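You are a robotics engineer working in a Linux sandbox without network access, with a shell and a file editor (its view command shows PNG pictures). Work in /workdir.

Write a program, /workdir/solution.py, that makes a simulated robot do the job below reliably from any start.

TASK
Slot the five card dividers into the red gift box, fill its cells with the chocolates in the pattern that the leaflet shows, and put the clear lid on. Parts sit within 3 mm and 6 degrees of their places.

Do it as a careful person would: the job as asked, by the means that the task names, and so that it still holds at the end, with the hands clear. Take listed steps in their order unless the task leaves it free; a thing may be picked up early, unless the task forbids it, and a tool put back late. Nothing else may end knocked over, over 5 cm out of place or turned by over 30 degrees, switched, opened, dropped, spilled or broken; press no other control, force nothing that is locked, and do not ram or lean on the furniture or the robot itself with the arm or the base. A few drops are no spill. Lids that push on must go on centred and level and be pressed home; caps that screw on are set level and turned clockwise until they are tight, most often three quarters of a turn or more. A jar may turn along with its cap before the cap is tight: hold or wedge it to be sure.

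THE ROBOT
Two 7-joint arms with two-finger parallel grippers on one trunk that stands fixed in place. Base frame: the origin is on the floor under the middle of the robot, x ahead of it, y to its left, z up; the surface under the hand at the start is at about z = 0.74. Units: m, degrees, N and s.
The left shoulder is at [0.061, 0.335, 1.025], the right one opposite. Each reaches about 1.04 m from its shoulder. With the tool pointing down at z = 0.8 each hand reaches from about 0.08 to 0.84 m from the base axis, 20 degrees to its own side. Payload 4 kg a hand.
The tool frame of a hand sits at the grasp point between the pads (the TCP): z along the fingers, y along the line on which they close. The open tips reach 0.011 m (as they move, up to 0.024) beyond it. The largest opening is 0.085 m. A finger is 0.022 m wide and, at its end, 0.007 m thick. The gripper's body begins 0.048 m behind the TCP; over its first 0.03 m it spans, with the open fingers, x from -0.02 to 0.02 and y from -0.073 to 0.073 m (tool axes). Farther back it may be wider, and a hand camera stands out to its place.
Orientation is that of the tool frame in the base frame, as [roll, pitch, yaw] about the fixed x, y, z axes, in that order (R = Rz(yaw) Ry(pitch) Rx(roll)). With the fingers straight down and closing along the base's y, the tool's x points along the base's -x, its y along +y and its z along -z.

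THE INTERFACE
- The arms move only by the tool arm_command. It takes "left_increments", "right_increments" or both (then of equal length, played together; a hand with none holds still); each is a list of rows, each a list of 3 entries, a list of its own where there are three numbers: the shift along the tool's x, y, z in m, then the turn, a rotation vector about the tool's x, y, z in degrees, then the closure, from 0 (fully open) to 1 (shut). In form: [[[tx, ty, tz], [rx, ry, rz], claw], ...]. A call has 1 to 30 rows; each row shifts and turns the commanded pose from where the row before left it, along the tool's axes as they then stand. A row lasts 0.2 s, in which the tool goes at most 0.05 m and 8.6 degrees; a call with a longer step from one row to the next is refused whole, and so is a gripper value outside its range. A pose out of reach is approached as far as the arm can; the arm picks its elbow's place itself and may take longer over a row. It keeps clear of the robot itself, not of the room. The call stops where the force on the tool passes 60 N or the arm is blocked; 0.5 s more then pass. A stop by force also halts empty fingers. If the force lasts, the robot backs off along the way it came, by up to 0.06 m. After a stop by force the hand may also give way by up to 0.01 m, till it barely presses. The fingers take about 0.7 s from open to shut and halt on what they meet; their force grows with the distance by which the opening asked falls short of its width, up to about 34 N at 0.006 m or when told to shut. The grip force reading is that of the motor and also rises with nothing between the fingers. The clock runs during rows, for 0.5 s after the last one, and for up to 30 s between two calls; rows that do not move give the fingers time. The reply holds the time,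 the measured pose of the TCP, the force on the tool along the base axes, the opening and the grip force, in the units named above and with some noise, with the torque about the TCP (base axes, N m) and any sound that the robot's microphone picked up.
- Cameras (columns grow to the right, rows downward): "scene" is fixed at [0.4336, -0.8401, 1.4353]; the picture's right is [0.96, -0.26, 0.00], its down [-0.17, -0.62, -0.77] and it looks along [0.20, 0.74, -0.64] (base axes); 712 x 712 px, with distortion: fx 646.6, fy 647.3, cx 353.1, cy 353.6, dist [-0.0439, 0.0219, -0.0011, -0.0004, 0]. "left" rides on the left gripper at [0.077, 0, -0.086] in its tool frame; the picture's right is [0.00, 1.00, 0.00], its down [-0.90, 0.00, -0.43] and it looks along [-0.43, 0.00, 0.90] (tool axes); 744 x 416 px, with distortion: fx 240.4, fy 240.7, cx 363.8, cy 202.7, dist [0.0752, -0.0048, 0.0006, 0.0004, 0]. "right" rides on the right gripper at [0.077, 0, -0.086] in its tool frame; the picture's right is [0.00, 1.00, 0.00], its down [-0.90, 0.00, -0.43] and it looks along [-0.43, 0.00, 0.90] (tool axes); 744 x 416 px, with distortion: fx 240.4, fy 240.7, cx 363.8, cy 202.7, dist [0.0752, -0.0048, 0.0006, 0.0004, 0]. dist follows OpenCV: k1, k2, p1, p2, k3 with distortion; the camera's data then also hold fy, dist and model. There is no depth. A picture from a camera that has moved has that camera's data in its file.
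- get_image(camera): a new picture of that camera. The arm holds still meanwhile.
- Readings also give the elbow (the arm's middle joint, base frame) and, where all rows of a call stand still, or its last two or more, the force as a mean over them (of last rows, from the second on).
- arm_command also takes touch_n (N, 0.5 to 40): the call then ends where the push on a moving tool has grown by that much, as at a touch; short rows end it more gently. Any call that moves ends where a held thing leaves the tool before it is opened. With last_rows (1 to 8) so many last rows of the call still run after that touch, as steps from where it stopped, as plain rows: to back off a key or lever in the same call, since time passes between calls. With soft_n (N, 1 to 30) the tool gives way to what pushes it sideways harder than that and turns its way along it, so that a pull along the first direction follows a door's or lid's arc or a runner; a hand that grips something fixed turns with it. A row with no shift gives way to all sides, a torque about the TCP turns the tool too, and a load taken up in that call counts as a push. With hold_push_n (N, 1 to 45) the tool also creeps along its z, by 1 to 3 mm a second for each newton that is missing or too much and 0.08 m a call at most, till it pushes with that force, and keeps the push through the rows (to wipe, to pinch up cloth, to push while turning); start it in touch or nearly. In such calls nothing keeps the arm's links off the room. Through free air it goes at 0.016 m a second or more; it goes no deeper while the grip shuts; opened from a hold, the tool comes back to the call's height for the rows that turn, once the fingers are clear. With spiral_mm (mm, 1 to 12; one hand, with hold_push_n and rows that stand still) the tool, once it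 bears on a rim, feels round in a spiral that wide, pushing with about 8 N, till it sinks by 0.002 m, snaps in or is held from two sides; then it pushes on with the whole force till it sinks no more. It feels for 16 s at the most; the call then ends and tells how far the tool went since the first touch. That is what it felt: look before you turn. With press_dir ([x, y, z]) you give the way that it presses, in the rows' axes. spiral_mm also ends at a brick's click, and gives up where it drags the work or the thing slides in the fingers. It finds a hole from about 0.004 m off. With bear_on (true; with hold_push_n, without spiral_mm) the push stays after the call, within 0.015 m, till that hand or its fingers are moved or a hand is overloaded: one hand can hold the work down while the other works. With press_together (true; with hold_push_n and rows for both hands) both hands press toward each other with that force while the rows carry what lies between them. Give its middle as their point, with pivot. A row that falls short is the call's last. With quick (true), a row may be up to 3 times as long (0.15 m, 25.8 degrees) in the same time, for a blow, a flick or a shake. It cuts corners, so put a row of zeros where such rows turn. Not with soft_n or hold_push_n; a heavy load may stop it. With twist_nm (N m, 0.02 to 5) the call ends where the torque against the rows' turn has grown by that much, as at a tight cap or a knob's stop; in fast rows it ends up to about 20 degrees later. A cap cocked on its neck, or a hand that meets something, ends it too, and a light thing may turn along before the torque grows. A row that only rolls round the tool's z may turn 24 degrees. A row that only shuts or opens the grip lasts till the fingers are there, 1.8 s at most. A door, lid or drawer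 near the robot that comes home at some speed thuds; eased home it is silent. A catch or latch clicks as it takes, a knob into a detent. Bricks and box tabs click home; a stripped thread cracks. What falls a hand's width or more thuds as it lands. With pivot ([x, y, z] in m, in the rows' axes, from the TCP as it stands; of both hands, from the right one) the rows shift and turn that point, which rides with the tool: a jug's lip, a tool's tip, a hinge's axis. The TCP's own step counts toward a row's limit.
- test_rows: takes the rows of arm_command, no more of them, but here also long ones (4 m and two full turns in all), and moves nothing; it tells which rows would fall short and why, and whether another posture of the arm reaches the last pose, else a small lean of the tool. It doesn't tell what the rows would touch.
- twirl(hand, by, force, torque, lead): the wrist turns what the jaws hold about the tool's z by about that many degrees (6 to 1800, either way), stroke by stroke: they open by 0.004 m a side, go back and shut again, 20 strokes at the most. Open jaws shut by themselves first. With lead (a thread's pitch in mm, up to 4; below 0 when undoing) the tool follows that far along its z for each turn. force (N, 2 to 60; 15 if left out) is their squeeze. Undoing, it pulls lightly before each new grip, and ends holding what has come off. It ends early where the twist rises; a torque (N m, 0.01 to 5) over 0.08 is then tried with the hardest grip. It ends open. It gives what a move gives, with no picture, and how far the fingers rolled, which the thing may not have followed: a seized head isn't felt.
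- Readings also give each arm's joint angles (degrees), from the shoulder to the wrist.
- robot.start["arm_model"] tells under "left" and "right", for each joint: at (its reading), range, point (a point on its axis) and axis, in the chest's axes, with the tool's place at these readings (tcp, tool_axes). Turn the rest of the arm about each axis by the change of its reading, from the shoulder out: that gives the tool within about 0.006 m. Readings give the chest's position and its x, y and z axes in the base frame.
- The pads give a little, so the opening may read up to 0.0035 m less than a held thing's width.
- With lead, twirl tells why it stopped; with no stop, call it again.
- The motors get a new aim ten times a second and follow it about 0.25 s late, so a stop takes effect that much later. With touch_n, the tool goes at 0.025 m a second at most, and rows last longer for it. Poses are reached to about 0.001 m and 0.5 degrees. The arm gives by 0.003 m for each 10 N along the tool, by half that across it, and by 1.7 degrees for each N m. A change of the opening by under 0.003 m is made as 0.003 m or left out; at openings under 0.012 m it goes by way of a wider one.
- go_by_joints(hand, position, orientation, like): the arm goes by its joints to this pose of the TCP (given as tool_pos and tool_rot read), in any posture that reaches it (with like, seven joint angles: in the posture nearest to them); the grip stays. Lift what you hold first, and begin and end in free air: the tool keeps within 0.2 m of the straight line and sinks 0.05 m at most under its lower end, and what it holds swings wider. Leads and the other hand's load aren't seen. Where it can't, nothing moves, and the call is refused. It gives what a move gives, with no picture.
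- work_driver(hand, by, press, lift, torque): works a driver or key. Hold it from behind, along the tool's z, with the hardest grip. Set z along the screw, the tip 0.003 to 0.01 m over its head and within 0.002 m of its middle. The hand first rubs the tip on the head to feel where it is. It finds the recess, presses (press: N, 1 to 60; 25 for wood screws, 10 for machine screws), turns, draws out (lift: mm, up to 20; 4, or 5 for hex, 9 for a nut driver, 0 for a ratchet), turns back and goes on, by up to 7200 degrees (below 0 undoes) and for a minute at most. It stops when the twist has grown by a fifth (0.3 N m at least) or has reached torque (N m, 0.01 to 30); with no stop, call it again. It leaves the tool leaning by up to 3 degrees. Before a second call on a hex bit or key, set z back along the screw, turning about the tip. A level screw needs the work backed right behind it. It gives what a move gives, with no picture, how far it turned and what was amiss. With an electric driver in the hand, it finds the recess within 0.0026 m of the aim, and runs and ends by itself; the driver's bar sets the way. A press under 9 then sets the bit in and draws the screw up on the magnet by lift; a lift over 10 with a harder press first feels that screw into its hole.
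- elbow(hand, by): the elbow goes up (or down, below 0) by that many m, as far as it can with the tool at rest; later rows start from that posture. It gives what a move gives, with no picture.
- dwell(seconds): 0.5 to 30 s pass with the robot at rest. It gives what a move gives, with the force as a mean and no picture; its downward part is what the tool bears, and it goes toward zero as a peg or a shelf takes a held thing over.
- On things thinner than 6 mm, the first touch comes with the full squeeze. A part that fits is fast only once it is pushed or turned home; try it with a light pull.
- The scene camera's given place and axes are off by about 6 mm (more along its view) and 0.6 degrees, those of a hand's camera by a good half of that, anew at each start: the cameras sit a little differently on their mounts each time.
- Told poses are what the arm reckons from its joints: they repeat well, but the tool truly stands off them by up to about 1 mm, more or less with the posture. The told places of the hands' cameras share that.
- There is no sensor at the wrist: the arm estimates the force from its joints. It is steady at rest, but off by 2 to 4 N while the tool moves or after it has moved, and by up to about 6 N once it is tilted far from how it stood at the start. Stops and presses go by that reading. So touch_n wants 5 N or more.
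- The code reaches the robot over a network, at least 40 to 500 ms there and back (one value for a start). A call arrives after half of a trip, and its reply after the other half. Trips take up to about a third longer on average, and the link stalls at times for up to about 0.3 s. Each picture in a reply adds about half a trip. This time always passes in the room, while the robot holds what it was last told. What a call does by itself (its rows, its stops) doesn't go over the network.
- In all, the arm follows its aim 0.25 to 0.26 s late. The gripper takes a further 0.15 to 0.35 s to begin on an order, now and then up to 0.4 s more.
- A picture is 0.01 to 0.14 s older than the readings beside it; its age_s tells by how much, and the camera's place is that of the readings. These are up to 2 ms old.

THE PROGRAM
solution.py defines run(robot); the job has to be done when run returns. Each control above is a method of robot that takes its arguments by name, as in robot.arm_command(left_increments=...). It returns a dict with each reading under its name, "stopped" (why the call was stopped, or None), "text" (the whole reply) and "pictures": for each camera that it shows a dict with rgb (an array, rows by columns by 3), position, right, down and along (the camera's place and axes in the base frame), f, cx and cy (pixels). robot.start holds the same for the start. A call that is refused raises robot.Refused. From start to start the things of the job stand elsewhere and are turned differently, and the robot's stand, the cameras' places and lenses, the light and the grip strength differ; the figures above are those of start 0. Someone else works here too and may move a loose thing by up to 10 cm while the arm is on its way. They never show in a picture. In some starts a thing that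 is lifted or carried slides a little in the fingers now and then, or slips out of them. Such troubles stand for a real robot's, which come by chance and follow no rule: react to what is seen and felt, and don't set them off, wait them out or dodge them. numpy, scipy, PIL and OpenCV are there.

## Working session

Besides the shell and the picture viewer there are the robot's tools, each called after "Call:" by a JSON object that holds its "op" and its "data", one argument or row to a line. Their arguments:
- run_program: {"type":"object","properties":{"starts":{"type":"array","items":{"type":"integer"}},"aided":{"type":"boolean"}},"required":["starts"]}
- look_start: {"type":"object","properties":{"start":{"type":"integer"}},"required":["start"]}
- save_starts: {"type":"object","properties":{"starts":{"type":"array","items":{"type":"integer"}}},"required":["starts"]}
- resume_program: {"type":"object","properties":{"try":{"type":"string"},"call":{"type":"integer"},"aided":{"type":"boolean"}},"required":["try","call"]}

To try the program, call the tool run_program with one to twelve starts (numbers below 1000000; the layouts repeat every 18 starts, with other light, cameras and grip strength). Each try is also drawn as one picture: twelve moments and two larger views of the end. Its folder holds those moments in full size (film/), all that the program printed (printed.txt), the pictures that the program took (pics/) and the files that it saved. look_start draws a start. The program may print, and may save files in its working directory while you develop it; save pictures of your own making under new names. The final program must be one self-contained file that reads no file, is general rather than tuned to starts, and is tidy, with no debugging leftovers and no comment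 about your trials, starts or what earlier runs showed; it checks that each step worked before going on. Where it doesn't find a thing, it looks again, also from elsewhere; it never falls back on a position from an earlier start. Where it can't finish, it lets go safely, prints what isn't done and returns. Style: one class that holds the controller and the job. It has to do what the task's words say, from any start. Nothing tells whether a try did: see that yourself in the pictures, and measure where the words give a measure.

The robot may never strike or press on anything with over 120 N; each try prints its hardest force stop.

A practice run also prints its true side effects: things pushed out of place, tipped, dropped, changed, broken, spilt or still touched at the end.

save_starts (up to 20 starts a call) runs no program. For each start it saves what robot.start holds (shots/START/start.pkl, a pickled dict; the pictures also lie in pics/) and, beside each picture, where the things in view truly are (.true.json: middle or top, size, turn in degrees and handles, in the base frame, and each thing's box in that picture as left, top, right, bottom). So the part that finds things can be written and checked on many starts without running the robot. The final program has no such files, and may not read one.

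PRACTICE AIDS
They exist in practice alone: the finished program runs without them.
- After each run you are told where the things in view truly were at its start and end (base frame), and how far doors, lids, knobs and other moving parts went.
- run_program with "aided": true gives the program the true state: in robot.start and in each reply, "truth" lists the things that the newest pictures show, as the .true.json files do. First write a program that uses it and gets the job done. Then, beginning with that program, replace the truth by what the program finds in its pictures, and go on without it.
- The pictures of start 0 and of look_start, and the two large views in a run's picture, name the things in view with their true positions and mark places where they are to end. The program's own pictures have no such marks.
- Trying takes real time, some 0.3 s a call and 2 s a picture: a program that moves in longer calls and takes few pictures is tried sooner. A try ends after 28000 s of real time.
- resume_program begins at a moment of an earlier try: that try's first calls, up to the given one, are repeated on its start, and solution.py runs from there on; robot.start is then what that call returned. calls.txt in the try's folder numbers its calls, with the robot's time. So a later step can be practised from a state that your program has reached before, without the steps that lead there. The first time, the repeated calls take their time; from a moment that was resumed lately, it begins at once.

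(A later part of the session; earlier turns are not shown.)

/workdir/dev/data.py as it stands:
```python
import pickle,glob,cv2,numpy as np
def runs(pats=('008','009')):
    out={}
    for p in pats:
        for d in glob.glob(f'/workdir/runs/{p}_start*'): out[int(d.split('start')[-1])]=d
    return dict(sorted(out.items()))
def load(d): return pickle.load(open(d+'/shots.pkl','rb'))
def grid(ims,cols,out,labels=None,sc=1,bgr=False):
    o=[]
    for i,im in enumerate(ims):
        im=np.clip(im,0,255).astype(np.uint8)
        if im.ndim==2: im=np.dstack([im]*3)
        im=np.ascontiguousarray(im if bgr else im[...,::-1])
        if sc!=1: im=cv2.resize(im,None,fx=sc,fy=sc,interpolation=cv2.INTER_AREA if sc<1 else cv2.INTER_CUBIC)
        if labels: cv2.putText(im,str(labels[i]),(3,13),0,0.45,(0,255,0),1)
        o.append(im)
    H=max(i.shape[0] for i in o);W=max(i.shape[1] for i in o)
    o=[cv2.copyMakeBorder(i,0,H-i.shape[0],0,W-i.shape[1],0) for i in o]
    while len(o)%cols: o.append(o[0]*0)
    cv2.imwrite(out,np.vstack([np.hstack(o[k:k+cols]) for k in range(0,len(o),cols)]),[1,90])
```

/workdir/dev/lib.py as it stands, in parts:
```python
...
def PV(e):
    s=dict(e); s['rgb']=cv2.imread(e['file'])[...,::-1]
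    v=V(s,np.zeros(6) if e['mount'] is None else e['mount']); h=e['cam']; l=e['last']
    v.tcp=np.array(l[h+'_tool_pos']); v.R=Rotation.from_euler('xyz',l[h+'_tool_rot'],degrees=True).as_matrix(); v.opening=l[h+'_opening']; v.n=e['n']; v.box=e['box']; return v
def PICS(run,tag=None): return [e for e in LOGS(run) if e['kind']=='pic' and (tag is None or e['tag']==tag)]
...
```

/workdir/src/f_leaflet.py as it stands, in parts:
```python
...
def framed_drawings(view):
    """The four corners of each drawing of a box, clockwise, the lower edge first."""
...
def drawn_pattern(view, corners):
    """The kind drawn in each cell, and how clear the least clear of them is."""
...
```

Call:
{"op": "run_program", "data": {
  "starts": [2022,2023,2024,2025,2026,2027,2028,2029,2030,2031,2032,2033]
}}

```text
start 2022: the program ran to its end; ended at 899 s after 634 calls; force stops 0; side effects: none; picture: runs/046_start2022/film.png
truly, at the start (base frame, m): red gift box middle [0.448, 0.066, 0.751], turned -178.0 degrees; long card divider middle [0.59, 0.315, 0.756], turned -120.0 degrees; long card divider middle [0.535, 0.347, 0.756], turned -120.0 degrees; short card divider middle [0.479, 0.379, 0.756], turned -120.0 degrees; short card divider middle [0.507, 0.363, 0.756], turned -120.0 degrees; short card divider middle [0.563, 0.331, 0.756], turned -120.0 degrees; dark chocolate middle [0.686, 0.187, 0.752], turned -87.0 degrees; dark chocolate middle [0.759, -0.351, 0.752], turned 132.0 degrees; dark chocolate middle [0.817, -0.174, 0.752], turned 141.0 degrees; dark chocolate middle [0.819, -0.058, 0.752], turned 78.0 degrees; raspberry chocolate middle [0.837, -0.003, 0.751], turned 91.0 degrees; raspberry chocolate middle [0.758, -0.01, 0.751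], turned 159.0 degrees; raspberry chocolate middle [0.504, -0.275, 0.751], turned 91.0 degrees; raspberry chocolate middle [0.501, -0.209, 0.751], turned 6.0 degrees; white truffle middle [0.739, 0.093, 0.752], turned -13.0 degrees; white truffle middle [0.706, -0.082, 0.764], turned -141.0 degrees
truly, at the end (base frame, m): red gift box middle [0.448, 0.064, 0.751], turned -178.0 degrees; long card divider middle [0.447, 0.084, 0.752], turned -178.0 degrees; long card divider middle [0.449, 0.044, 0.752], turned -178.0 degrees; short card divider middle [0.408, 0.063, 0.752], turned -87.0 degrees; short card divider middle [0.488, 0.065, 0.752], turned -87.0 degrees; short card divider middle [0.448, 0.064, 0.752], turned -87.0 degrees; dark chocolate middle [0.427, 0.065, 0.756], turned -57.0 degrees; dark chocolate middle [0.388, 0.103, 0.756], turned 110.0 degrees; dark chocolate middle [0.508, 0.026, 0.756], turned 119.0 degrees; dark chocolate middle [0.468, 0.066, 0.756], turned 62.0 degrees; raspberry chocolate middle [0.469, 0.025, 0.755], turned 67.0 degrees; raspberry chocolate middle [0.508, 0.065, 0.755], turned -180.0 degrees; raspberry chocolate middle [0.388, 0.063, 0.755], turned 93.0 degrees; raspberry chocolate middle [0.427, 0.103, 0.755], turned 1.0 degrees; white truffle middle [0.43, 0.024, 0.756], turned 13.0 degrees; white truffle middle [0.467, 0.105, 0.756], turned -150.0 degrees

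start 2023: the program ran to its end; ended at 1022 s after 575 calls; force stops 0; side effects: none; picture: runs/046_start2023/film.png
truly, at the start (base frame, m): red gift box middle [0.593, 0.019, 0.751], turned 169.0 degrees; long card divider middle [0.706, 0.334, 0.756], turned -77.0 degrees; long card divider middle [0.644, 0.319, 0.756], turned -77.0 degrees; short card divider middle [0.581, 0.305, 0.756], turned -77.0 degrees; short card divider middle [0.613, 0.312, 0.756], turned -77.0 degrees; short card divider middle [0.675, 0.326, 0.756], turned -77.0 degrees; dark chocolate middle [0.765, -0.11, 0.752], turned -2.0 degrees; dark chocolate middle [0.497, -0.161, 0.752], turned -6.0 degrees; dark chocolate middle [0.605, 0.154, 0.752], turned -12.0 degrees; dark chocolate middle [0.664, -0.155, 0.764], turned -179.0 degrees; raspberry chocolate middle [0.464, -0.286, 0.751], turned 114.0 degrees; raspberry chocolate middle [0.561, -0.242, 0.763], turned -83.0 degrees; raspberry chocolate middle [0.76, -0.299, 0.751], turned 166.0 degrees; raspberry chocolate middle [0.511, -0.375, 0.751], turned -58.0 degrees; white truffle middle [0.668, -0.325, 0.764], turned 167.0 degrees; white truffle middle [0.752, -0.163, 0.752], turned 105.0 degrees
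truly, at the end (base frame, m): red gift box middle [0.594, 0.019, 0.751], turned 169.0 degrees; long card divider middle [0.598, 0.039, 0.752], turned -11.0 degrees; long card divider middle [0.591, -0.001, 0.752], turned -11.0 degrees; short card divider middle [0.555, 0.027, 0.752], turned -101.0 degrees; short card divider middle [0.633, 0.011, 0.752], turned -100.0 degrees; dark chocolate middle [0.574, 0.022, 0.756], turned -14.0 degrees; dark chocolate middle [0.645, -0.032, 0.756], turned -65.0 degrees; dark chocolate middle [0.613, 0.014, 0.756], turned 16.0 degrees; dark chocolate middle [0.543, 0.069, 0.756], turned -129.0 degrees; raspberry chocolate middle [0.653, 0.007, 0.755], turned 116.0 degrees; raspberry chocolate middle [0.607, -0.025, 0.755], turned -76.0 degrees; raspberry chocolate middle [0.583, 0.062, 0.755], turned 168.0 degrees; raspberry chocolate middle [0.536, 0.031, 0.755], turned -54.0 degrees; white truffle middle [0.622, 0.054, 0.756], turned 166.0 degrees; white truffle middle [0.567, -0.017, 0.756], turned 109.0 degrees; gold praline middle [0.528, -0.008, 0.756], turned -81.0 degrees

start 2024: the program ran to its end; ended at 208 s after 160 calls; force stops 0; side effects: none; picture: runs/046_start2024/film.png
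truly, at the start (base frame, m): red gift box middle [0.596, -0.077, 0.751], turned -86.0 degrees; long card divider middle [0.699, 0.245, 0.756], turned -66.0 degrees; long card divider middle [0.64, 0.219, 0.756], turned -66.0 degrees; short card divider middle [0.582, 0.193, 0.756], turned -66.0 degrees; short card divider middle [0.611, 0.206, 0.756], turned -66.0 degrees; short card divider middle [0.67, 0.232, 0.756], turned -66.0 degrees; dark chocolate middle [0.506, -0.391, 0.757], turned -149.0 degrees; dark chocolate middle [0.736, -0.42, 0.752], turned -72.0 degrees; dark chocolate middle [0.472, -0.124, 0.752], turned 51.0 degrees; dark chocolate middle [0.445, -0.39, 0.752], turned 104.0 degrees; raspberry chocolate middle [0.757, -0.357, 0.751], turned 10.0 degrees; raspberry chocolate middle [0.568, -0.466, 0.751], turned -83.0 degrees; raspberry chocolate middle [0.485, -0.212, 0.751], turned -159.0 degrees; raspberry chocolate middle [0.763, -0.119, 0.751], turned -141.0 degrees; white truffle middle [0.496, -0.442, 0.752], turned -64.0 degrees; white truffle middle [0.676, -0.283, 0.764], turned -37.0 degrees
truly, at the end (base frame, m): red gift box middle [0.597, -0.077, 0.751], turned -86.0 degrees; long card divider middle [0.617, -0.075, 0.752], turned -86.0 degrees; long card divider middle [0.577, -0.079, 0.752], turned -86.0 degrees; short card divider middle [0.597, -0.077, 0.752], turned 5.0 degrees; short card divider middle [0.594, -0.036, 0.752], turned 5.0 degrees; short card divider middle [0.6, -0.117, 0.752], turned 5.0 degrees; dark chocolate middle [0.506, -0.391, 0.757], turned -149.0 degrees; dark chocolate middle [0.736, -0.42, 0.752], turned -72.0 degrees; dark chocolate middle [0.472, -0.124, 0.752], turned 51.0 degrees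; dark chocolate middle [0.445, -0.39, 0.752], turned 104.0 degrees; raspberry chocolate middle [0.757, -0.357, 0.751], turned 10.0 degrees; raspberry chocolate middle [0.568, -0.466, 0.751], turned -83.0 degrees; raspberry chocolate middle [0.485, -0.212, 0.751], turned -159.0 degrees; raspberry chocolate middle [0.763, -0.119, 0.751], turned -141.0 degrees; white truffle middle [0.496, -0.442, 0.752], turned -64.0 degrees; white truffle middle [0.676, -0.283, 0.764], turned -37.0 degrees
FAILED RuntimeError('the leaflet could not be read')

start 2025: the program ran to its end; ended at 676 s after 538 calls; force stops 0; side effects: none; picture: runs/046_start2025/film.png
truly, at the start (base frame, m): red gift box middle [0.576, 0.035, 0.751], turned -21.0 degrees; long card divider middle [0.711, 0.265, 0.756], turned -67.0 degrees; long card divider middle [0.652, 0.24, 0.756], turned -67.0 degrees; short card divider middle [0.593, 0.215, 0.756], turned -67.0 degrees; short card divider middle [0.623, 0.227, 0.756], turned -67.0 degrees; short card divider middle [0.681, 0.252, 0.756], turned -67.0 degrees; dark chocolate middle [0.518, -0.419, 0.752], turned -149.0 degrees; dark chocolate middle [0.752, -0.419, 0.752], turned 128.0 degrees; dark chocolate middle [0.793, -0.348, 0.752], turned -137.0 degrees; dark chocolate middle [0.727, -0.191, 0.764], turned 69.0 degrees; raspberry chocolate middle [0.605, -0.286, 0.763], turned -90.0 degrees; raspberry chocolate middle [0.489, -0.217, 0.751], turned 166.0 degrees; raspberry chocolate middle [0.632, -0.13, 0.751], turned -44.0 degrees; raspberry chocolate middle [0.543, -0.17, 0.751], turned -56.0 degrees; white truffle middle [0.693, -0.134, 0.752], turned -12.0 degrees; white truffle middle [0.541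, -0.218, 0.752], turned 104.0 degrees
truly, at the end (base frame, m): red gift box middle [0.576, 0.034, 0.751], turned -21.0 degrees; long card divider middle [0.584, 0.053, 0.752], turned -21.0 degrees; long card divider middle [0.569, 0.015, 0.752], turned -21.0 degrees; short card divider middle [0.539, 0.049, 0.752], turned -111.0 degrees; short card divider middle [0.615, 0.02, 0.752], turned -111.0 degrees; dark chocolate middle [0.617, -0.025, 0.756], turned -168.0 degrees; dark chocolate middle [0.534, 0.093, 0.756], turned 158.0 degrees; dark chocolate middle [0.595, 0.026, 0.756], turned -142.0 degrees; dark chocolate middle [0.559, 0.041, 0.756], turned 81.0 degrees; raspberry chocolate middle [0.571, 0.079, 0.755], turned -79.0 degrees; raspberry chocolate middle [0.581, -0.01, 0.755], turned 167.0 degrees; raspberry chocolate middle [0.633, 0.014, 0.755], turned -22.0 degrees; raspberry chocolate middle [0.519, 0.056, 0.755], turned -81.0 degrees; white truffle middle [0.609, 0.065, 0.756], turned 5.0 degrees; white truffle middle [0.544, 0.005, 0.756], turned 62.0 degrees; gold praline middle [0.645, 0.05, 0.756], turned -51.0 degrees

start 2026: the program ran to its end; ended at 834 s after 551 calls; force stops 0; side effects: none; picture: runs/046_start2026/film.png
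truly, at the start (base frame, m): red gift box middle [0.613, 0.144, 0.751], turned 113.0 degrees; long card divider middle [0.703, 0.35, 0.756], turned -116.0 degrees; long card divider middle [0.646, 0.379, 0.756], turned -116.0 degrees; short card divider middle [0.588, 0.407, 0.756], turned -116.0 degrees; short card divider middle [0.617, 0.393, 0.756], turned -116.0 degrees; short card divider middle [0.674, 0.364, 0.756], turned -116.0 degrees; dark chocolate middle [0.482, -0.043, 0.752], turned -64.0 degrees; dark chocolate middle [0.547, -0.177, 0.764], turned 70.0 degrees; dark chocolate middle [0.545, -0.298, 0.752], turned 95.0 degrees; dark chocolate middle [0.442, -0.171, 0.752], turned 21.0 degrees; raspberry chocolate middle [0.688, -0.324, 0.751], turned 29.0 degrees; raspberry chocolate middle [0.453, -0.229, 0.751], turned 50.0 degrees; raspberry chocolate middle [0.451, 0.083, 0.751], turned 72.0 degrees; raspberry chocolate middle [0.63, -0.134, 0.763], turned 47.0 degrees; white truffle middle [0.758, -0.207, 0.752], turned -175.0 degrees; white truffle middle [0.661, -0.224, 0.764], turned 143.0 degrees
truly, at the end (base frame, m): red gift box middle [0.614, 0.144, 0.751], turned 113.0 degrees; long card divider middle [0.633, 0.152, 0.752], turned -67.0 degrees; long card divider middle [0.595, 0.137, 0.752], turned -67.0 degrees; short card divider middle [0.63, 0.107, 0.752], turned -157.0 degrees; short card divider middle [0.598, 0.182, 0.752], turned -157.0 degrees; short card divider middle [0.614, 0.144, 0.752], turned -157.0 degrees; dark chocolate middle [0.605, 0.161, 0.756], turned -83.0 degrees; dark chocolate middle [0.626, 0.215, 0.756], turned 21.0 degrees; dark chocolate middle [0.622, 0.125, 0.756], turned 75.0 degrees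; dark chocolate middle [0.601, 0.073, 0.756], turned 39.0 degrees; raspberry chocolate middle [0.642, 0.178, 0.755], turned -63.0 degrees; raspberry chocolate middle [0.59, 0.199, 0.755], turned 56.0 degrees; raspberry chocolate middle [0.637, 0.09, 0.755], turned 71.0 degrees; raspberry chocolate middle [0.585, 0.111, 0.755], turned 80.0 degrees; white truffle middle [0.659, 0.14, 0.756], turned -141.0 degrees; white truffle middle [0.568, 0.147, 0.756], turned 114.0 degrees

start 2027: the program ran to its end; ended at 1009 s after 779 calls; force stops 0; side effects: none; picture: runs/046_start2027/film.png
truly, at the start (base frame, m): red gift box middle [0.595, 0.063, 0.751], turned 21.0 degrees; long card divider middle [0.718, 0.292, 0.756], turned -95.0 degrees; long card divider middle [0.655, 0.298, 0.756], turned -95.0 degrees; short card divider middle [0.591, 0.304, 0.756], turned -95.0 degrees; short card divider middle [0.623, 0.301, 0.756], turned -95.0 degrees; short card divider middle [0.686, 0.295, 0.756], turned -95.0 degrees; dark chocolate middle [0.491, -0.232, 0.752], turned 71.0 degrees; dark chocolate middle [0.437, 0.03, 0.752], turned -158.0 degrees; dark chocolate middle [0.615, -0.323, 0.764], turned -116.0 degrees; dark chocolate middle [0.447, -0.136, 0.752], turned -27.0 degrees; raspberry chocolate middle [0.544, -0.087, 0.756], turned 166.0 degrees; raspberry chocolate middle [0.656, -0.417, 0.751], turned 176.0 degrees; raspberry chocolate middle [0.757, -0.243, 0.751], turned -78.0 degrees; raspberry chocolate middle [0.583, -0.409, 0.751], turned -27.0 degrees; white truffle middle [0.665, -0.068, 0.752], turned -166.0 degrees; white truffle middle [0.493, -0.3, 0.752], turned -8.0 degrees
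truly, at the end (base frame, m): red gift box middle [0.598, 0.064, 0.751], turned 21.0 degrees; long card divider middle [0.604, 0.046, 0.752], turned -159.0 degrees; long card divider middle [0.591, 0.083, 0.752], turned -159.0 degrees; short card divider middle [0.597, 0.065, 0.752], turned -69.0 degrees; short card divider middle [0.635, 0.079, 0.752], turned -70.0 degrees; short card divider middle [0.56, 0.05, 0.752], turned -71.0 degrees; dark chocolate middle [0.617, 0.072, 0.756], turned 84.0 degrees; dark chocolate middle [0.668, 0.048, 0.756], turned 159.0 degrees; dark chocolate middle [0.526, 0.081, 0.756], turned -122.0 degrees; dark chocolate middle [0.579, 0.057, 0.756], turned -4.0 degrees; raspberry chocolate middle [0.565, 0.096, 0.755], turned 51.0 degrees; raspberry chocolate middle [0.631, 0.032, 0.755], turned 171.0 degrees; raspberry chocolate middle [0.542, 0.043, 0.755], turned -80.0 degrees; raspberry chocolate middle [0.654, 0.087, 0.755], turned -35.0 degrees; white truffle middle [0.601, 0.109, 0.756], turned -128.0 degrees; white truffle middle [0.593, 0.019, 0.756], turned -21.0 degrees

start 2028: the program ran to its end; ended at 1007 s after 682 calls; force stops 0; side effects: none; picture: runs/046_start2028/film.png
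truly, at the start (base frame, m): red gift box middle [0.646, 0.077, 0.751], turned -92.0 degrees; long card divider middle [0.644, 0.278, 0.756], turned -89.0 degrees; long card divider middle [0.58, 0.277, 0.756], turned -89.0 degrees; short card divider middle [0.516, 0.276, 0.756], turned -89.0 degrees; short card divider middle [0.548, 0.277, 0.756], turned -89.0 degrees; short card divider middle [0.612, 0.278, 0.756], turned -89.0 degrees; dark chocolate middle [0.775, -0.076, 0.757], turned -31.0 degrees; dark chocolate middle [0.811, -0.022, 0.752], turned -135.0 degrees; dark chocolate middle [0.668, -0.07, 0.764], turned -109.0 degrees; dark chocolate middle [0.513, 0.104, 0.752], turned -22.0 degrees; raspberry chocolate middle [0.747, -0.257, 0.763], turned -142.0 degrees; raspberry chocolate middle [0.513, -0.022, 0.751], turned -40.0 degrees; raspberry chocolate middle [0.674, -0.323, 0.751], turned -33.0 degrees; raspberry chocolate middle [0.756, -0.344, 0.751], turned -104.0 degrees; white truffle middle [0.588, -0.243, 0.764], turned -116.0 degrees; white truffle middle [0.577, -0.16, 0.764], turned 162.0 degrees
truly, at the end (base frame, m): red gift box middle [0.645, 0.077, 0.751], turned -93.0 degrees; long card divider middle [0.665, 0.076, 0.752], turned -93.0 degrees; long card divider middle [0.625, 0.078, 0.752], turned -92.0 degrees; short card divider middle [0.643, 0.037, 0.752], turned -3.0 degrees; short card divider middle [0.645, 0.078, 0.752], turned -4.0 degrees; short card divider middle [0.647, 0.118, 0.752], turned -3.0 degrees; dark chocolate middle [0.644, 0.057, 0.756], turned 14.0 degrees; dark chocolate middle [0.603, 0.018, 0.756], turned -129.0 degrees; dark chocolate middle [0.688, 0.135, 0.756], turned -75.0 degrees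; dark chocolate middle [0.647, 0.096, 0.756], turned 39.0 degrees; raspberry chocolate middle [0.647, 0.138, 0.755], turned -143.0 degrees; raspberry chocolate middle [0.605, 0.058, 0.755], turned -60.0 degrees; raspberry chocolate middle [0.643, 0.017, 0.755], turned -66.0 degrees; raspberry chocolate middle [0.686, 0.094, 0.755], turned -98.0 degrees; white truffle middle [0.684, 0.055, 0.756], turned -58.0 degrees; white truffle middle [0.605, 0.099, 0.756], turned -164.0 degrees

start 2029: the program ran to its end; ended at 902 s after 589 calls; force stops 0; side effects: none; picture: runs/046_start2029/film.png
truly, at the start (base frame, m): red gift box middle [0.536, 0.088, 0.751], turned -109.0 degrees; long card divider middle [0.725, 0.319, 0.756], turned -73.0 degrees; long card divider middle [0.664, 0.3, 0.756], turned -73.0 degrees; short card divider middle [0.603, 0.28, 0.756], turned -73.0 degrees; short card divider middle [0.633, 0.29, 0.756], turned -73.0 degrees; short card divider middle [0.694, 0.309, 0.756], turned -73.0 degrees; dark chocolate middle [0.735, -0.093, 0.752], turned -72.0 degrees; dark chocolate middle [0.758, -0.195, 0.752], turned -122.0 degrees; dark chocolate middle [0.563, -0.141, 0.764], turned 79.0 degrees; dark chocolate middle [0.731, -0.249, 0.752], turned 38.0 degrees; raspberry chocolate middle [0.503, -0.212, 0.751], turned -97.0 degrees; raspberry chocolate middle [0.464, -0.067, 0.751], turned 176.0 degrees; raspberry chocolate middle [0.569, -0.06, 0.751], turned 140.0 degrees; raspberry chocolate middle [0.644, -0.293, 0.763], turned -118.0 degrees; white truffle middle [0.57, -0.382, 0.752], turned -153.0 degrees; white truffle middle [0.459, -0.283, 0.752], turned -60.0 degrees
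truly, at the end (base frame, m): red gift box middle [0.536, 0.088, 0.751], turned -109.0 degrees; long card divider middle [0.554, 0.081, 0.752], turned -109.0 degrees; long card divider middle [0.516, 0.094, 0.752], turned -109.0 degrees; short card divider middle [0.549, 0.126, 0.752], turned -19.0 degrees; short card divider middle [0.536, 0.088, 0.752], turned -19.0 degrees; short card divider middle [0.522, 0.049, 0.752], turned -19.0 degrees; dark chocolate middle [0.528, 0.069, 0.756], turned -50.0 degrees; dark chocolate middle [0.594, 0.132, 0.756], turned -142.0 degrees; dark chocolate middle [0.542, 0.108, 0.756], turned 99.0 degrees; dark chocolate middle [0.478, 0.046, 0.756], turned 70.0 degrees; raspberry chocolate middle [0.492, 0.083, 0.755], turned -74.0 degrees; raspberry chocolate middle [0.517, 0.031, 0.755], turned -177.0 degrees; raspberry chocolate middle [0.556, 0.144, 0.755], turned 131.0 degrees; raspberry chocolate middle [0.58, 0.094, 0.755], turned -120.0 degrees; white truffle middle [0.568, 0.055, 0.756], turned -158.0 degrees; white truffle middle [0.505, 0.12, 0.756], turned -49.0 degrees

start 2030: the program ran to its end; ended at 1063 s after 601 calls; force stops 0; side effects: none; picture: runs/046_start2030/film.png
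truly, at the start (base frame, m): red gift box middle [0.435, 0.194, 0.751], turned 109.0 degrees; long card divider middle [0.732, 0.301, 0.756], turned -74.0 degrees; long card divider middle [0.671, 0.284, 0.756], turned -74.0 degrees; short card divider middle [0.609, 0.266, 0.756], turned -74.0 degrees; short card divider middle [0.64, 0.275, 0.756], turned -74.0 degrees; short card divider middle [0.702, 0.292, 0.756], turned -74.0 degrees; dark chocolate middle [0.488, -0.195, 0.752], turned -128.0 degrees; dark chocolate middle [0.729, -0.191, 0.752], turned 91.0 degrees; dark chocolate middle [0.505, -0.026, 0.752], turned -37.0 degrees; dark chocolate middle [0.563, -0.376, 0.752], turned 7.0 degrees; raspberry chocolate middle [0.572, -0.018, 0.751], turned -56.0 degrees; raspberry chocolate middle [0.734, -0.359, 0.751], turned -123.0 degrees; raspberry chocolate middle [0.73, -0.093, 0.751], turned 177.0 degrees; raspberry chocolate middle [0.474, -0.321, 0.751], turned -115.0 degrees; white truffle middle [0.781, -0.31, 0.754], turned -118.0 degrees; white truffle middle [0.565, -0.262, 0.764], turned 109.0 degrees
truly, at the end (base frame, m): red gift box middle [0.436, 0.192, 0.751], turned 108.0 degrees; long card divider middle [0.455, 0.199, 0.752], turned -72.0 degrees; long card divider middle [0.417, 0.186, 0.752], turned -72.0 degrees; short card divider middle [0.436, 0.193, 0.752], turned -160.0 degrees; short card divider middle [0.424, 0.231, 0.752], turned -161.0 degrees; short card divider middle [0.449, 0.154, 0.752], turned -162.0 degrees; dark chocolate middle [0.442, 0.173, 0.756], turned -101.0 degrees; dark chocolate middle [0.456, 0.261, 0.756], turned 156.0 degrees; dark chocolate middle [0.43, 0.21, 0.756], turned 8.0 degrees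; dark chocolate middle [0.419, 0.123, 0.756], turned -31.0 degrees; raspberry chocolate middle [0.456, 0.135, 0.755], turned -40.0 degrees; raspberry chocolate middle [0.469, 0.224, 0.755], turned -77.0 degrees; raspberry chocolate middle [0.418, 0.248, 0.755], turned 174.0 degrees; raspberry chocolate middle [0.405, 0.16, 0.755], turned -110.0 degrees; white truffle middle [0.481, 0.186, 0.756], turned -161.0 degrees; white truffle middle [0.393, 0.2, 0.756], turned 152.0 degrees

start 2031: the program ran to its end; ended at 938 s after 733 calls; force stops 0; side effects: none; picture: runs/046_start2031/film.png
truly, at the start (base frame, m): red gift box middle [0.485, 0.173, 0.751], turned -1.0 degrees; long card divider middle [0.633, 0.414, 0.756], turned -59.0 degrees; long card divider middle [0.579, 0.381, 0.756], turned -59.0 degrees; short card divider middle [0.524, 0.348, 0.756], turned -59.0 degrees; short card divider middle [0.551, 0.365, 0.756], turned -59.0 degrees; short card divider middle [0.606, 0.398, 0.756], turned -59.0 degrees; dark chocolate middle [0.76, -0.105, 0.752], turned -37.0 degrees; dark chocolate middle [0.475, -0.022, 0.752], turned 177.0 degrees; dark chocolate middle [0.556, -0.012, 0.752], turned -58.0 degrees; dark chocolate middle [0.502, -0.101, 0.752], turned -175.0 degrees; raspberry chocolate middle [0.648, -0.01, 0.751], turned -14.0 degrees; raspberry chocolate middle [0.49, -0.143, 0.751], turned -171.0 degrees; raspberry chocolate middle [0.501, -0.329, 0.751], turned -22.0 degrees; raspberry chocolate middle [0.463, -0.212, 0.751], turned 136.0 degrees; white truffle middle [0.694, -0.098, 0.764], turned -23.0 degrees; white truffle middle [0.693, -0.295, 0.764], turned -139.0 degrees
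truly, at the end (base frame, m): red gift box middle [0.486, 0.173, 0.751], turned -2.0 degrees; long card divider middle [0.485, 0.153, 0.752], turned -2.0 degrees; long card divider middle [0.487, 0.193, 0.752], turned -2.0 degrees; short card divider middle [0.526, 0.172, 0.752], turned -93.0 degrees; short card divider middle [0.446, 0.174, 0.752], turned -93.0 degrees; dark chocolate middle [0.505, 0.171, 0.756], turned -30.0 degrees; dark chocolate middle [0.543, 0.13, 0.756], turned 146.0 degrees; dark chocolate middle [0.465, 0.174, 0.756], turned -60.0 degrees; dark chocolate middle [0.426, 0.215, 0.756], turned 127.0 degrees; raspberry chocolate middle [0.545, 0.171, 0.755], turned -8.0 degrees; raspberry chocolate middle [0.467, 0.213, 0.755], turned 153.0 degrees; raspberry chocolate middle [0.506, 0.132, 0.755], turned 87.0 degrees; raspberry chocolate middle [0.426, 0.175, 0.755], turned 143.0 degrees; white truffle middle [0.507, 0.211, 0.756], turned -21.0 degrees; white truffle middle [0.466, 0.133, 0.756], turned -135.0 degrees; gold praline middle [0.425, 0.134, 0.756], turned -152.0 degrees

start 2032: the program ran to its end; ended at 1350 s after 759 calls; force stops 0; side effects: none; picture: runs/046_start2032/film.png
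truly, at the start (base frame, m): red gift box middle [0.552, 0.091, 0.751], turned -177.0 degrees; long card divider middle [0.591, 0.347, 0.756], turned -106.0 degrees; long card divider middle [0.529, 0.365, 0.756], turned -106.0 degrees; short card divider middle [0.467, 0.382, 0.756], turned -106.0 degrees; short card divider middle [0.498, 0.373, 0.756], turned -106.0 degrees; short card divider middle [0.56, 0.356, 0.756], turned -106.0 degrees; dark chocolate middle [0.486, 0.209, 0.752], turned 150.0 degrees; dark chocolate middle [0.747, 0.049, 0.752], turned -83.0 degrees; dark chocolate middle [0.74, -0.291, 0.752], turned -137.0 degrees; dark chocolate middle [0.535, -0.21, 0.764], turned 72.0 degrees; raspberry chocolate middle [0.768, -0.213, 0.751], turned 129.0 degrees; raspberry chocolate middle [0.568, -0.086, 0.763], turned -85.0 degrees; raspberry chocolate middle [0.678, 0.132, 0.751], turned 180.0 degrees; raspberry chocolate middle [0.477, -0.281, 0.751], turned -55.0 degrees; white truffle middle [0.598, -0.314, 0.752], turned -48.0 degrees; white truffle middle [0.577, -0.264, 0.752], turned -119.0 degrees
truly, at the end (base frame, m): red gift box middle [0.552, 0.092, 0.751], turned -178.0 degrees; long card divider middle [0.552, 0.071, 0.752], turned -178.0 degrees; long card divider middle [0.55, 0.112, 0.752], turned -178.0 degrees; short card divider middle [0.591, 0.093, 0.752], turned -87.0 degrees; short card divider middle [0.51, 0.09, 0.752], turned -87.0 degrees; short card divider middle [0.551, 0.091, 0.752], turned -87.0 degrees; dark chocolate middle [0.612, 0.054, 0.756], turned 154.0 degrees; dark chocolate middle [0.531, 0.091, 0.756], turned -47.0 degrees; dark chocolate middle [0.491, 0.129, 0.756], turned -147.0 degrees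; dark chocolate middle [0.57, 0.093, 0.756], turned 111.0 degrees; raspberry chocolate middle [0.612, 0.095, 0.755], turned 107.0 degrees; raspberry chocolate middle [0.573, 0.053, 0.755], turned -114.0 degrees; raspberry chocolate middle [0.492, 0.088, 0.755], turned -147.0 degrees; raspberry chocolate middle [0.53, 0.131, 0.755], turned -58.0 degrees; white truffle middle [0.534, 0.051, 0.756], turned -76.0 degrees; white truffle middle [0.57, 0.132, 0.756], turned -162.0 degrees

start 2033: the program ran to its end; ended at 940 s after 550 calls; force stops 0; side effects: none; picture: runs/046_start2033/film.png
truly, at the start (base frame, m): red gift box middle [0.539, 0.114, 0.751], turned 91.0 degrees; long card divider middle [0.63, 0.398, 0.756], turned -70.0 degrees; long card divider middle [0.57, 0.376, 0.756], turned -70.0 degrees; short card divider middle [0.509, 0.354, 0.756], turned -70.0 degrees; short card divider middle [0.54, 0.365, 0.756], turned -70.0 degrees; short card divider middle [0.6, 0.387, 0.756], turned -70.0 degrees; dark chocolate middle [0.475, -0.032, 0.752], turned 177.0 degrees; dark chocolate middle [0.7, -0.345, 0.752], turned -71.0 degrees; dark chocolate middle [0.56, -0.19, 0.764], turned 115.0 degrees; dark chocolate middle [0.603, -0.085, 0.764], turned 113.0 degrees; raspberry chocolate middle [0.692, -0.02, 0.751], turned -6.0 degrees; raspberry chocolate middle [0.724, -0.16, 0.756], turned -51.0 degrees; raspberry chocolate middle [0.454, -0.159, 0.751], turned 80.0 degrees; raspberry chocolate middle [0.556, -0.072, 0.763], turned 92.0 degrees; white truffle middle [0.488, -0.224, 0.752], turned -126.0 degrees; white truffle middle [0.498, -0.102, 0.752], turned -43.0 degrees
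truly, at the end (base frame, m): red gift box middle [0.538, 0.114, 0.751], turned 92.0 degrees; long card divider middle [0.558, 0.114, 0.752], turned -88.0 degrees; long card divider middle [0.518, 0.113, 0.752], turned -88.0 degrees; short card divider middle [0.537, 0.154, 0.752], turned 1.0 degrees; short card divider middle [0.538, 0.114, 0.752], turned 2.0 degrees; short card divider middle [0.539, 0.074, 0.752], turned 1.0 degrees; dark chocolate middle [0.5, 0.053, 0.756], turned -167.0 degrees; dark chocolate middle [0.539, 0.094, 0.756], turned -74.0 degrees; dark chocolate middle [0.578, 0.175, 0.756], turned 54.0 degrees; dark chocolate middle [0.537, 0.134, 0.756], turned 111.0 degrees; raspberry chocolate middle [0.577, 0.134, 0.755], turned 11.0 degrees; raspberry chocolate middle [0.539, 0.054, 0.755], turned -89.0 degrees; raspberry chocolate middle [0.499, 0.092, 0.755], turned 77.0 degrees; raspberry chocolate middle [0.536, 0.174, 0.755], turned 94.0 degrees; white truffle middle [0.497, 0.133, 0.756], turned -142.0 degrees; white truffle middle [0.579, 0.095, 0.756], turned -91.0 degrees
```

```bash
cd /workdir/dev; python rep4.py 046
```

```text
2022 cells 12 worst 1.5 push 1 lid [0, 0, 0, 1] | 
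2023 cells 12 worst 1.8 push 2 lid [1, 0, 0, 3] | 49:SLIP 66:stray
2024 cells 0 worst 0.0 push 0 lid None | 160:FAILED RuntimeError: the leaflet could not be read
2025 cells 12 worst 1.6 push 1 lid [0, -1, 0, 2] | 
2026 cells 12 worst 2.1 push 1 lid [-1, 0, 0, 2] | 
2027 cells 12 worst 1.8 push 1 lid [0, -1, 0, 2] | 266:G22 625:seatli16 629:seatli14 633:seatli14 640:seatli12 644:seatli11 648:seatli11 657:seatli9 661:seatli9 665:seatli9 713:seatli17 717:seatli14 721:seatli12 772:seatli2
2028 cells 12 worst 1.8 push 6 lid [-1, 0, 0, 2] | 310:G22
2029 cells 12 worst 2.1 push 2 lid [0, 0, 0, 1] | 
2030 cells 12 worst 1.8 push 2 lid [0, 1, 0, 1] | 139:seatsh14 497:SLIP
2031 cells 12 worst 2.0 push 2 lid [1, -1, 0, 3] | 171:G22 487:SLIP 664:seatli17 668:seatli17 672:seatli17 680:seatli17 684:seatli17 688:seatli17 694:seatli17 698:seatli17 702:seatli17
2032 cells 12 worst 2.1 push 0 lid [0, -1, 0, 2] | 133:pressed3.6 136:after[-3.0, 1.0, 0.0, 2.0, 10.0] 149:stray 383:G22 607:SLIP
2033 cells 12 worst 1.8 push 0 lid [1, -1, 0, 1] | 
```

```bash
cd /workdir/dev; cat lib.py | head -60; cat > t.py <<'E'
from lib import *
run='/workdir/runs/046_start2024'
P=[e for e in PICS(run) if e['cam']=='right']
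ims=[];lab=[]
for e in P:
    v=PV(run,e); 
    if e['tag'] in('survey','read_pattern'):
        R=[(*drawn_pattern(v,c),c) for c in framed_drawings(v)]
        print(e['n'],e['tag'],[(''.join(k[0] for k in r[0]),round(float(r[1]),2),r[2].mean(0).astype(int).tolist()) for r in R])
        ims.append(np.clip(v.rgb,0,255).astype(np.uint8)); lab.append(str(e['n']))
grid(ims[-4:],2,'/workdir/v/a.jpg',lab[-4:],1.0)
E
python t.py
```

```text
import sys,glob; sys.path.insert(0,'/workdir/dev')
from data import *
exec(''.join(open(f).read() for f in sorted(glob.glob('/workdir/src/*.py'))))
def V(s,mount=np.zeros(6)):
    h=s['cam']; l=s['last']
    v=make_view(s,np.array(l[h+'_tool_pos']),Rotation.from_euler('xyz',l[h+'_tool_rot'],degrees=True).as_matrix(),l[h+'_opening'],mount); v.tag=s.get('tag'); v.truth=s.get('truth'); return v
def tbox(s):
    t=[t for t in s['truth'] if 'box' in t['name']]; return np.array([*t[0]['centre'][:2],0.74,t[0]['yaw']]) if t else None
def berr(b,t): return None if b is None else np.round([*(b[:3]-t[:3])*1e3,wrap(b[3]-t[3],180)],1)
np.set_printoptions(suppress=True,linewidth=200)
def LOGS(run):
    d=run if run.startswith('/') else '/workdir/runs/'+run
    L=pickle.load(open(d+'/log.pkl','rb'))
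    for e in L: e['dir']=d
    for e,f in zip([e for e in L if e['kind']=='pic'][::-1],sorted([f for f in glob.glob(d+'/pics/*.png') if '/000_' not in f],key=lambda f:-int(f.split('/')[-1].split('_')[0]))): e['file']=f
    return L
def PV(e):
    s=dict(e); s['rgb']=cv2.imread(e['file'])[...,::-1]
    v=V(s,np.zeros(6) if e['mount'] is None else e['mount']); h=e['cam']; l=e['last']
    v.tcp=np.array(l[h+'_tool_pos']); v.R=Rotation.from_euler('xyz',l[h+'_tool_rot'],degrees=True).as_matrix(); v.opening=l[h+'_opening']; v.n=e['n']; v.box=e['box']; return v
def PICS(run,tag=None): return [e for e in LOGS(run) if e['kind']=='pic' and (tag is None or e['tag']==tag)]
def PN(run,n): return PV([e for e in PICS(run) if e['n']>=n][0])
def show(run,ns,cols=3,sc=0.8,crop=None,mask=False):
    ims=[];lab=[]
    for n in ns:
        v=PN(run,n); im=v.rgb.copy()
        if mask: im[cv2.morphologyEx(v.clear,cv2.MORPH_GRADIENT,np.ones((2,2)))>0]=(0,255,255)
        ims.append(im if crop is None else im[crop[1]:crop[3],crop[0]:crop[2]]); lab.append('%d %s'%(v.n,v.tag))
    grid(ims,cols,'/workdir/v/a.jpg',lab,sc)

NOTES=[]
def note(*a): NOTES.append(a)
def cells(items,cols=6,sc=1.3,half=0.04):
    """Top-down close-ups of (run, n, cell index) with the fitted content."""
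    ims=[];lab=[]
    for run,n,i in items:
        v=PN(run,n); b=fit_box(v,v.box); b=v.box if b is None else b; k=int(half/0.0004)
        g=np.dstack([*np.meshgrid(np.arange(-k,k)*0.0004,-np.arange(-k,k)*0.0004),np.full((2*k,2*k),MIDDLE)])+CELLS[i]
        im=np.ascontiguousarray(colours_at(v,in_box(b,g))[0]); c=cell_content(v,in_box(b,CELLS[i])); cv2.drawMarker(im,(k,k),(0,255,0),cv2.MARKER_CROSS,8)
        if c: o=(c.middle-in_box(b,CELLS[i]))@turned(b[3])/0.0004; cv2.circle(im,(int(k+o[0]),int(k-o[1])),34,(0,255,255) if c.upright else (255,0,0),1)
        ims.append(im); lab.append('%s %d %s'%(run[9:],v.n,[round(float(x),2) for x in NOTES[-1] if not isinstance(x,str)]))
    grid(ims,cols,'/workdir/v/a.jpg',lab,sc)
def exams(run):
    """(kind, note args, two views) of each examine call."""
    P=[];out=[]
    for e in LOGS(run):
        if e['kind']=='pic' and e['tag']=='examine': P.append(e)
        if e['kind']=='note' and e['args'][0]=='examine': out.append((e['args'][1],e['args'],P[-2:]))
    return out
def closeup(v,p,half=0.028):
    s=unit(p-v.eye); a=unit(np.cross(v.axes[:,1],s)); k=np.arange(-100,100)*half/100
    return np.ascontiguousarray(colours_at(v,p+np.dstack(np.meshgrid(k,k))@np.array([a,np.cross(s,a)]))[0])Traceback (most recent call last):
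  File "/workdir/dev/t.py", line 6, in <module>
    v=PV(run,e);
TypeError: PV() takes 1 positional argument but 2 were given
```

View /workdir/v/a.jpg

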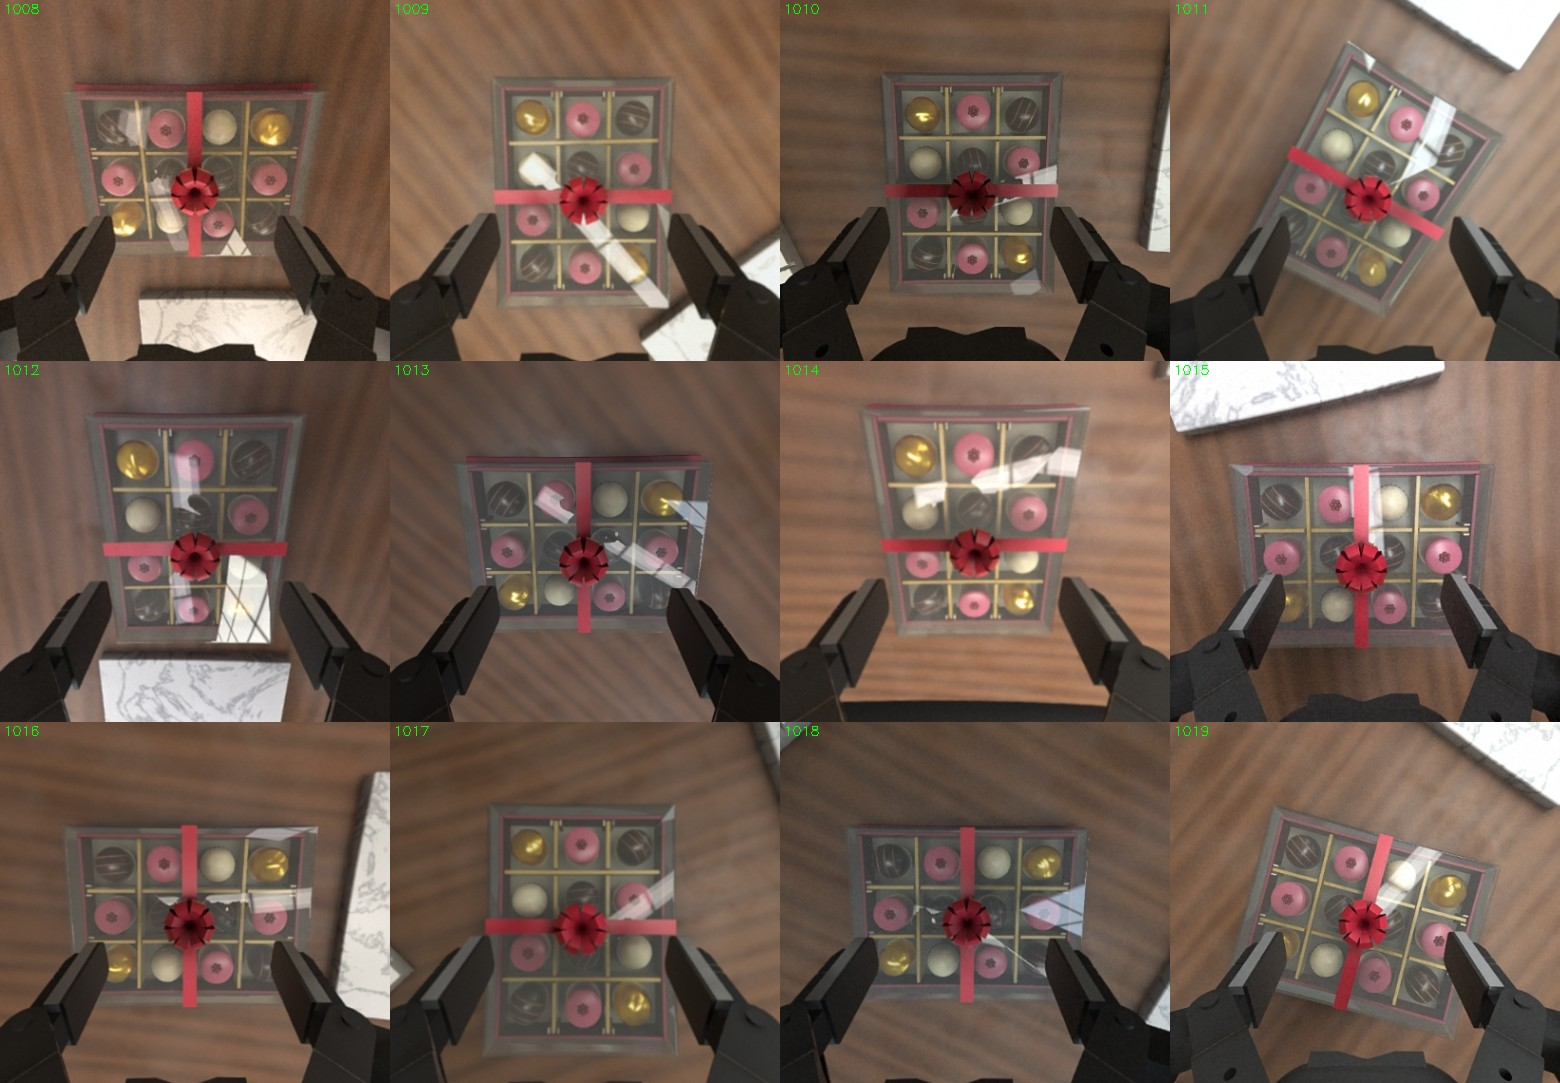

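```bash
cd /workdir/dev; sed -i 's/PV(run,e)/PV(e)/' t.py; python t.py
```

```text
142 survey []
144 survey []
146 survey []
154 read_pattern []
156 read_pattern [('dwwwwddwpwwd', 0.0, [605, 222]), ('dpwgpddpgwpd', 0.28, [354, 200]), ('dpwgpddpgwpd', 0.19, [518, 161])]
158 read_pattern []
160 read_pattern []
```

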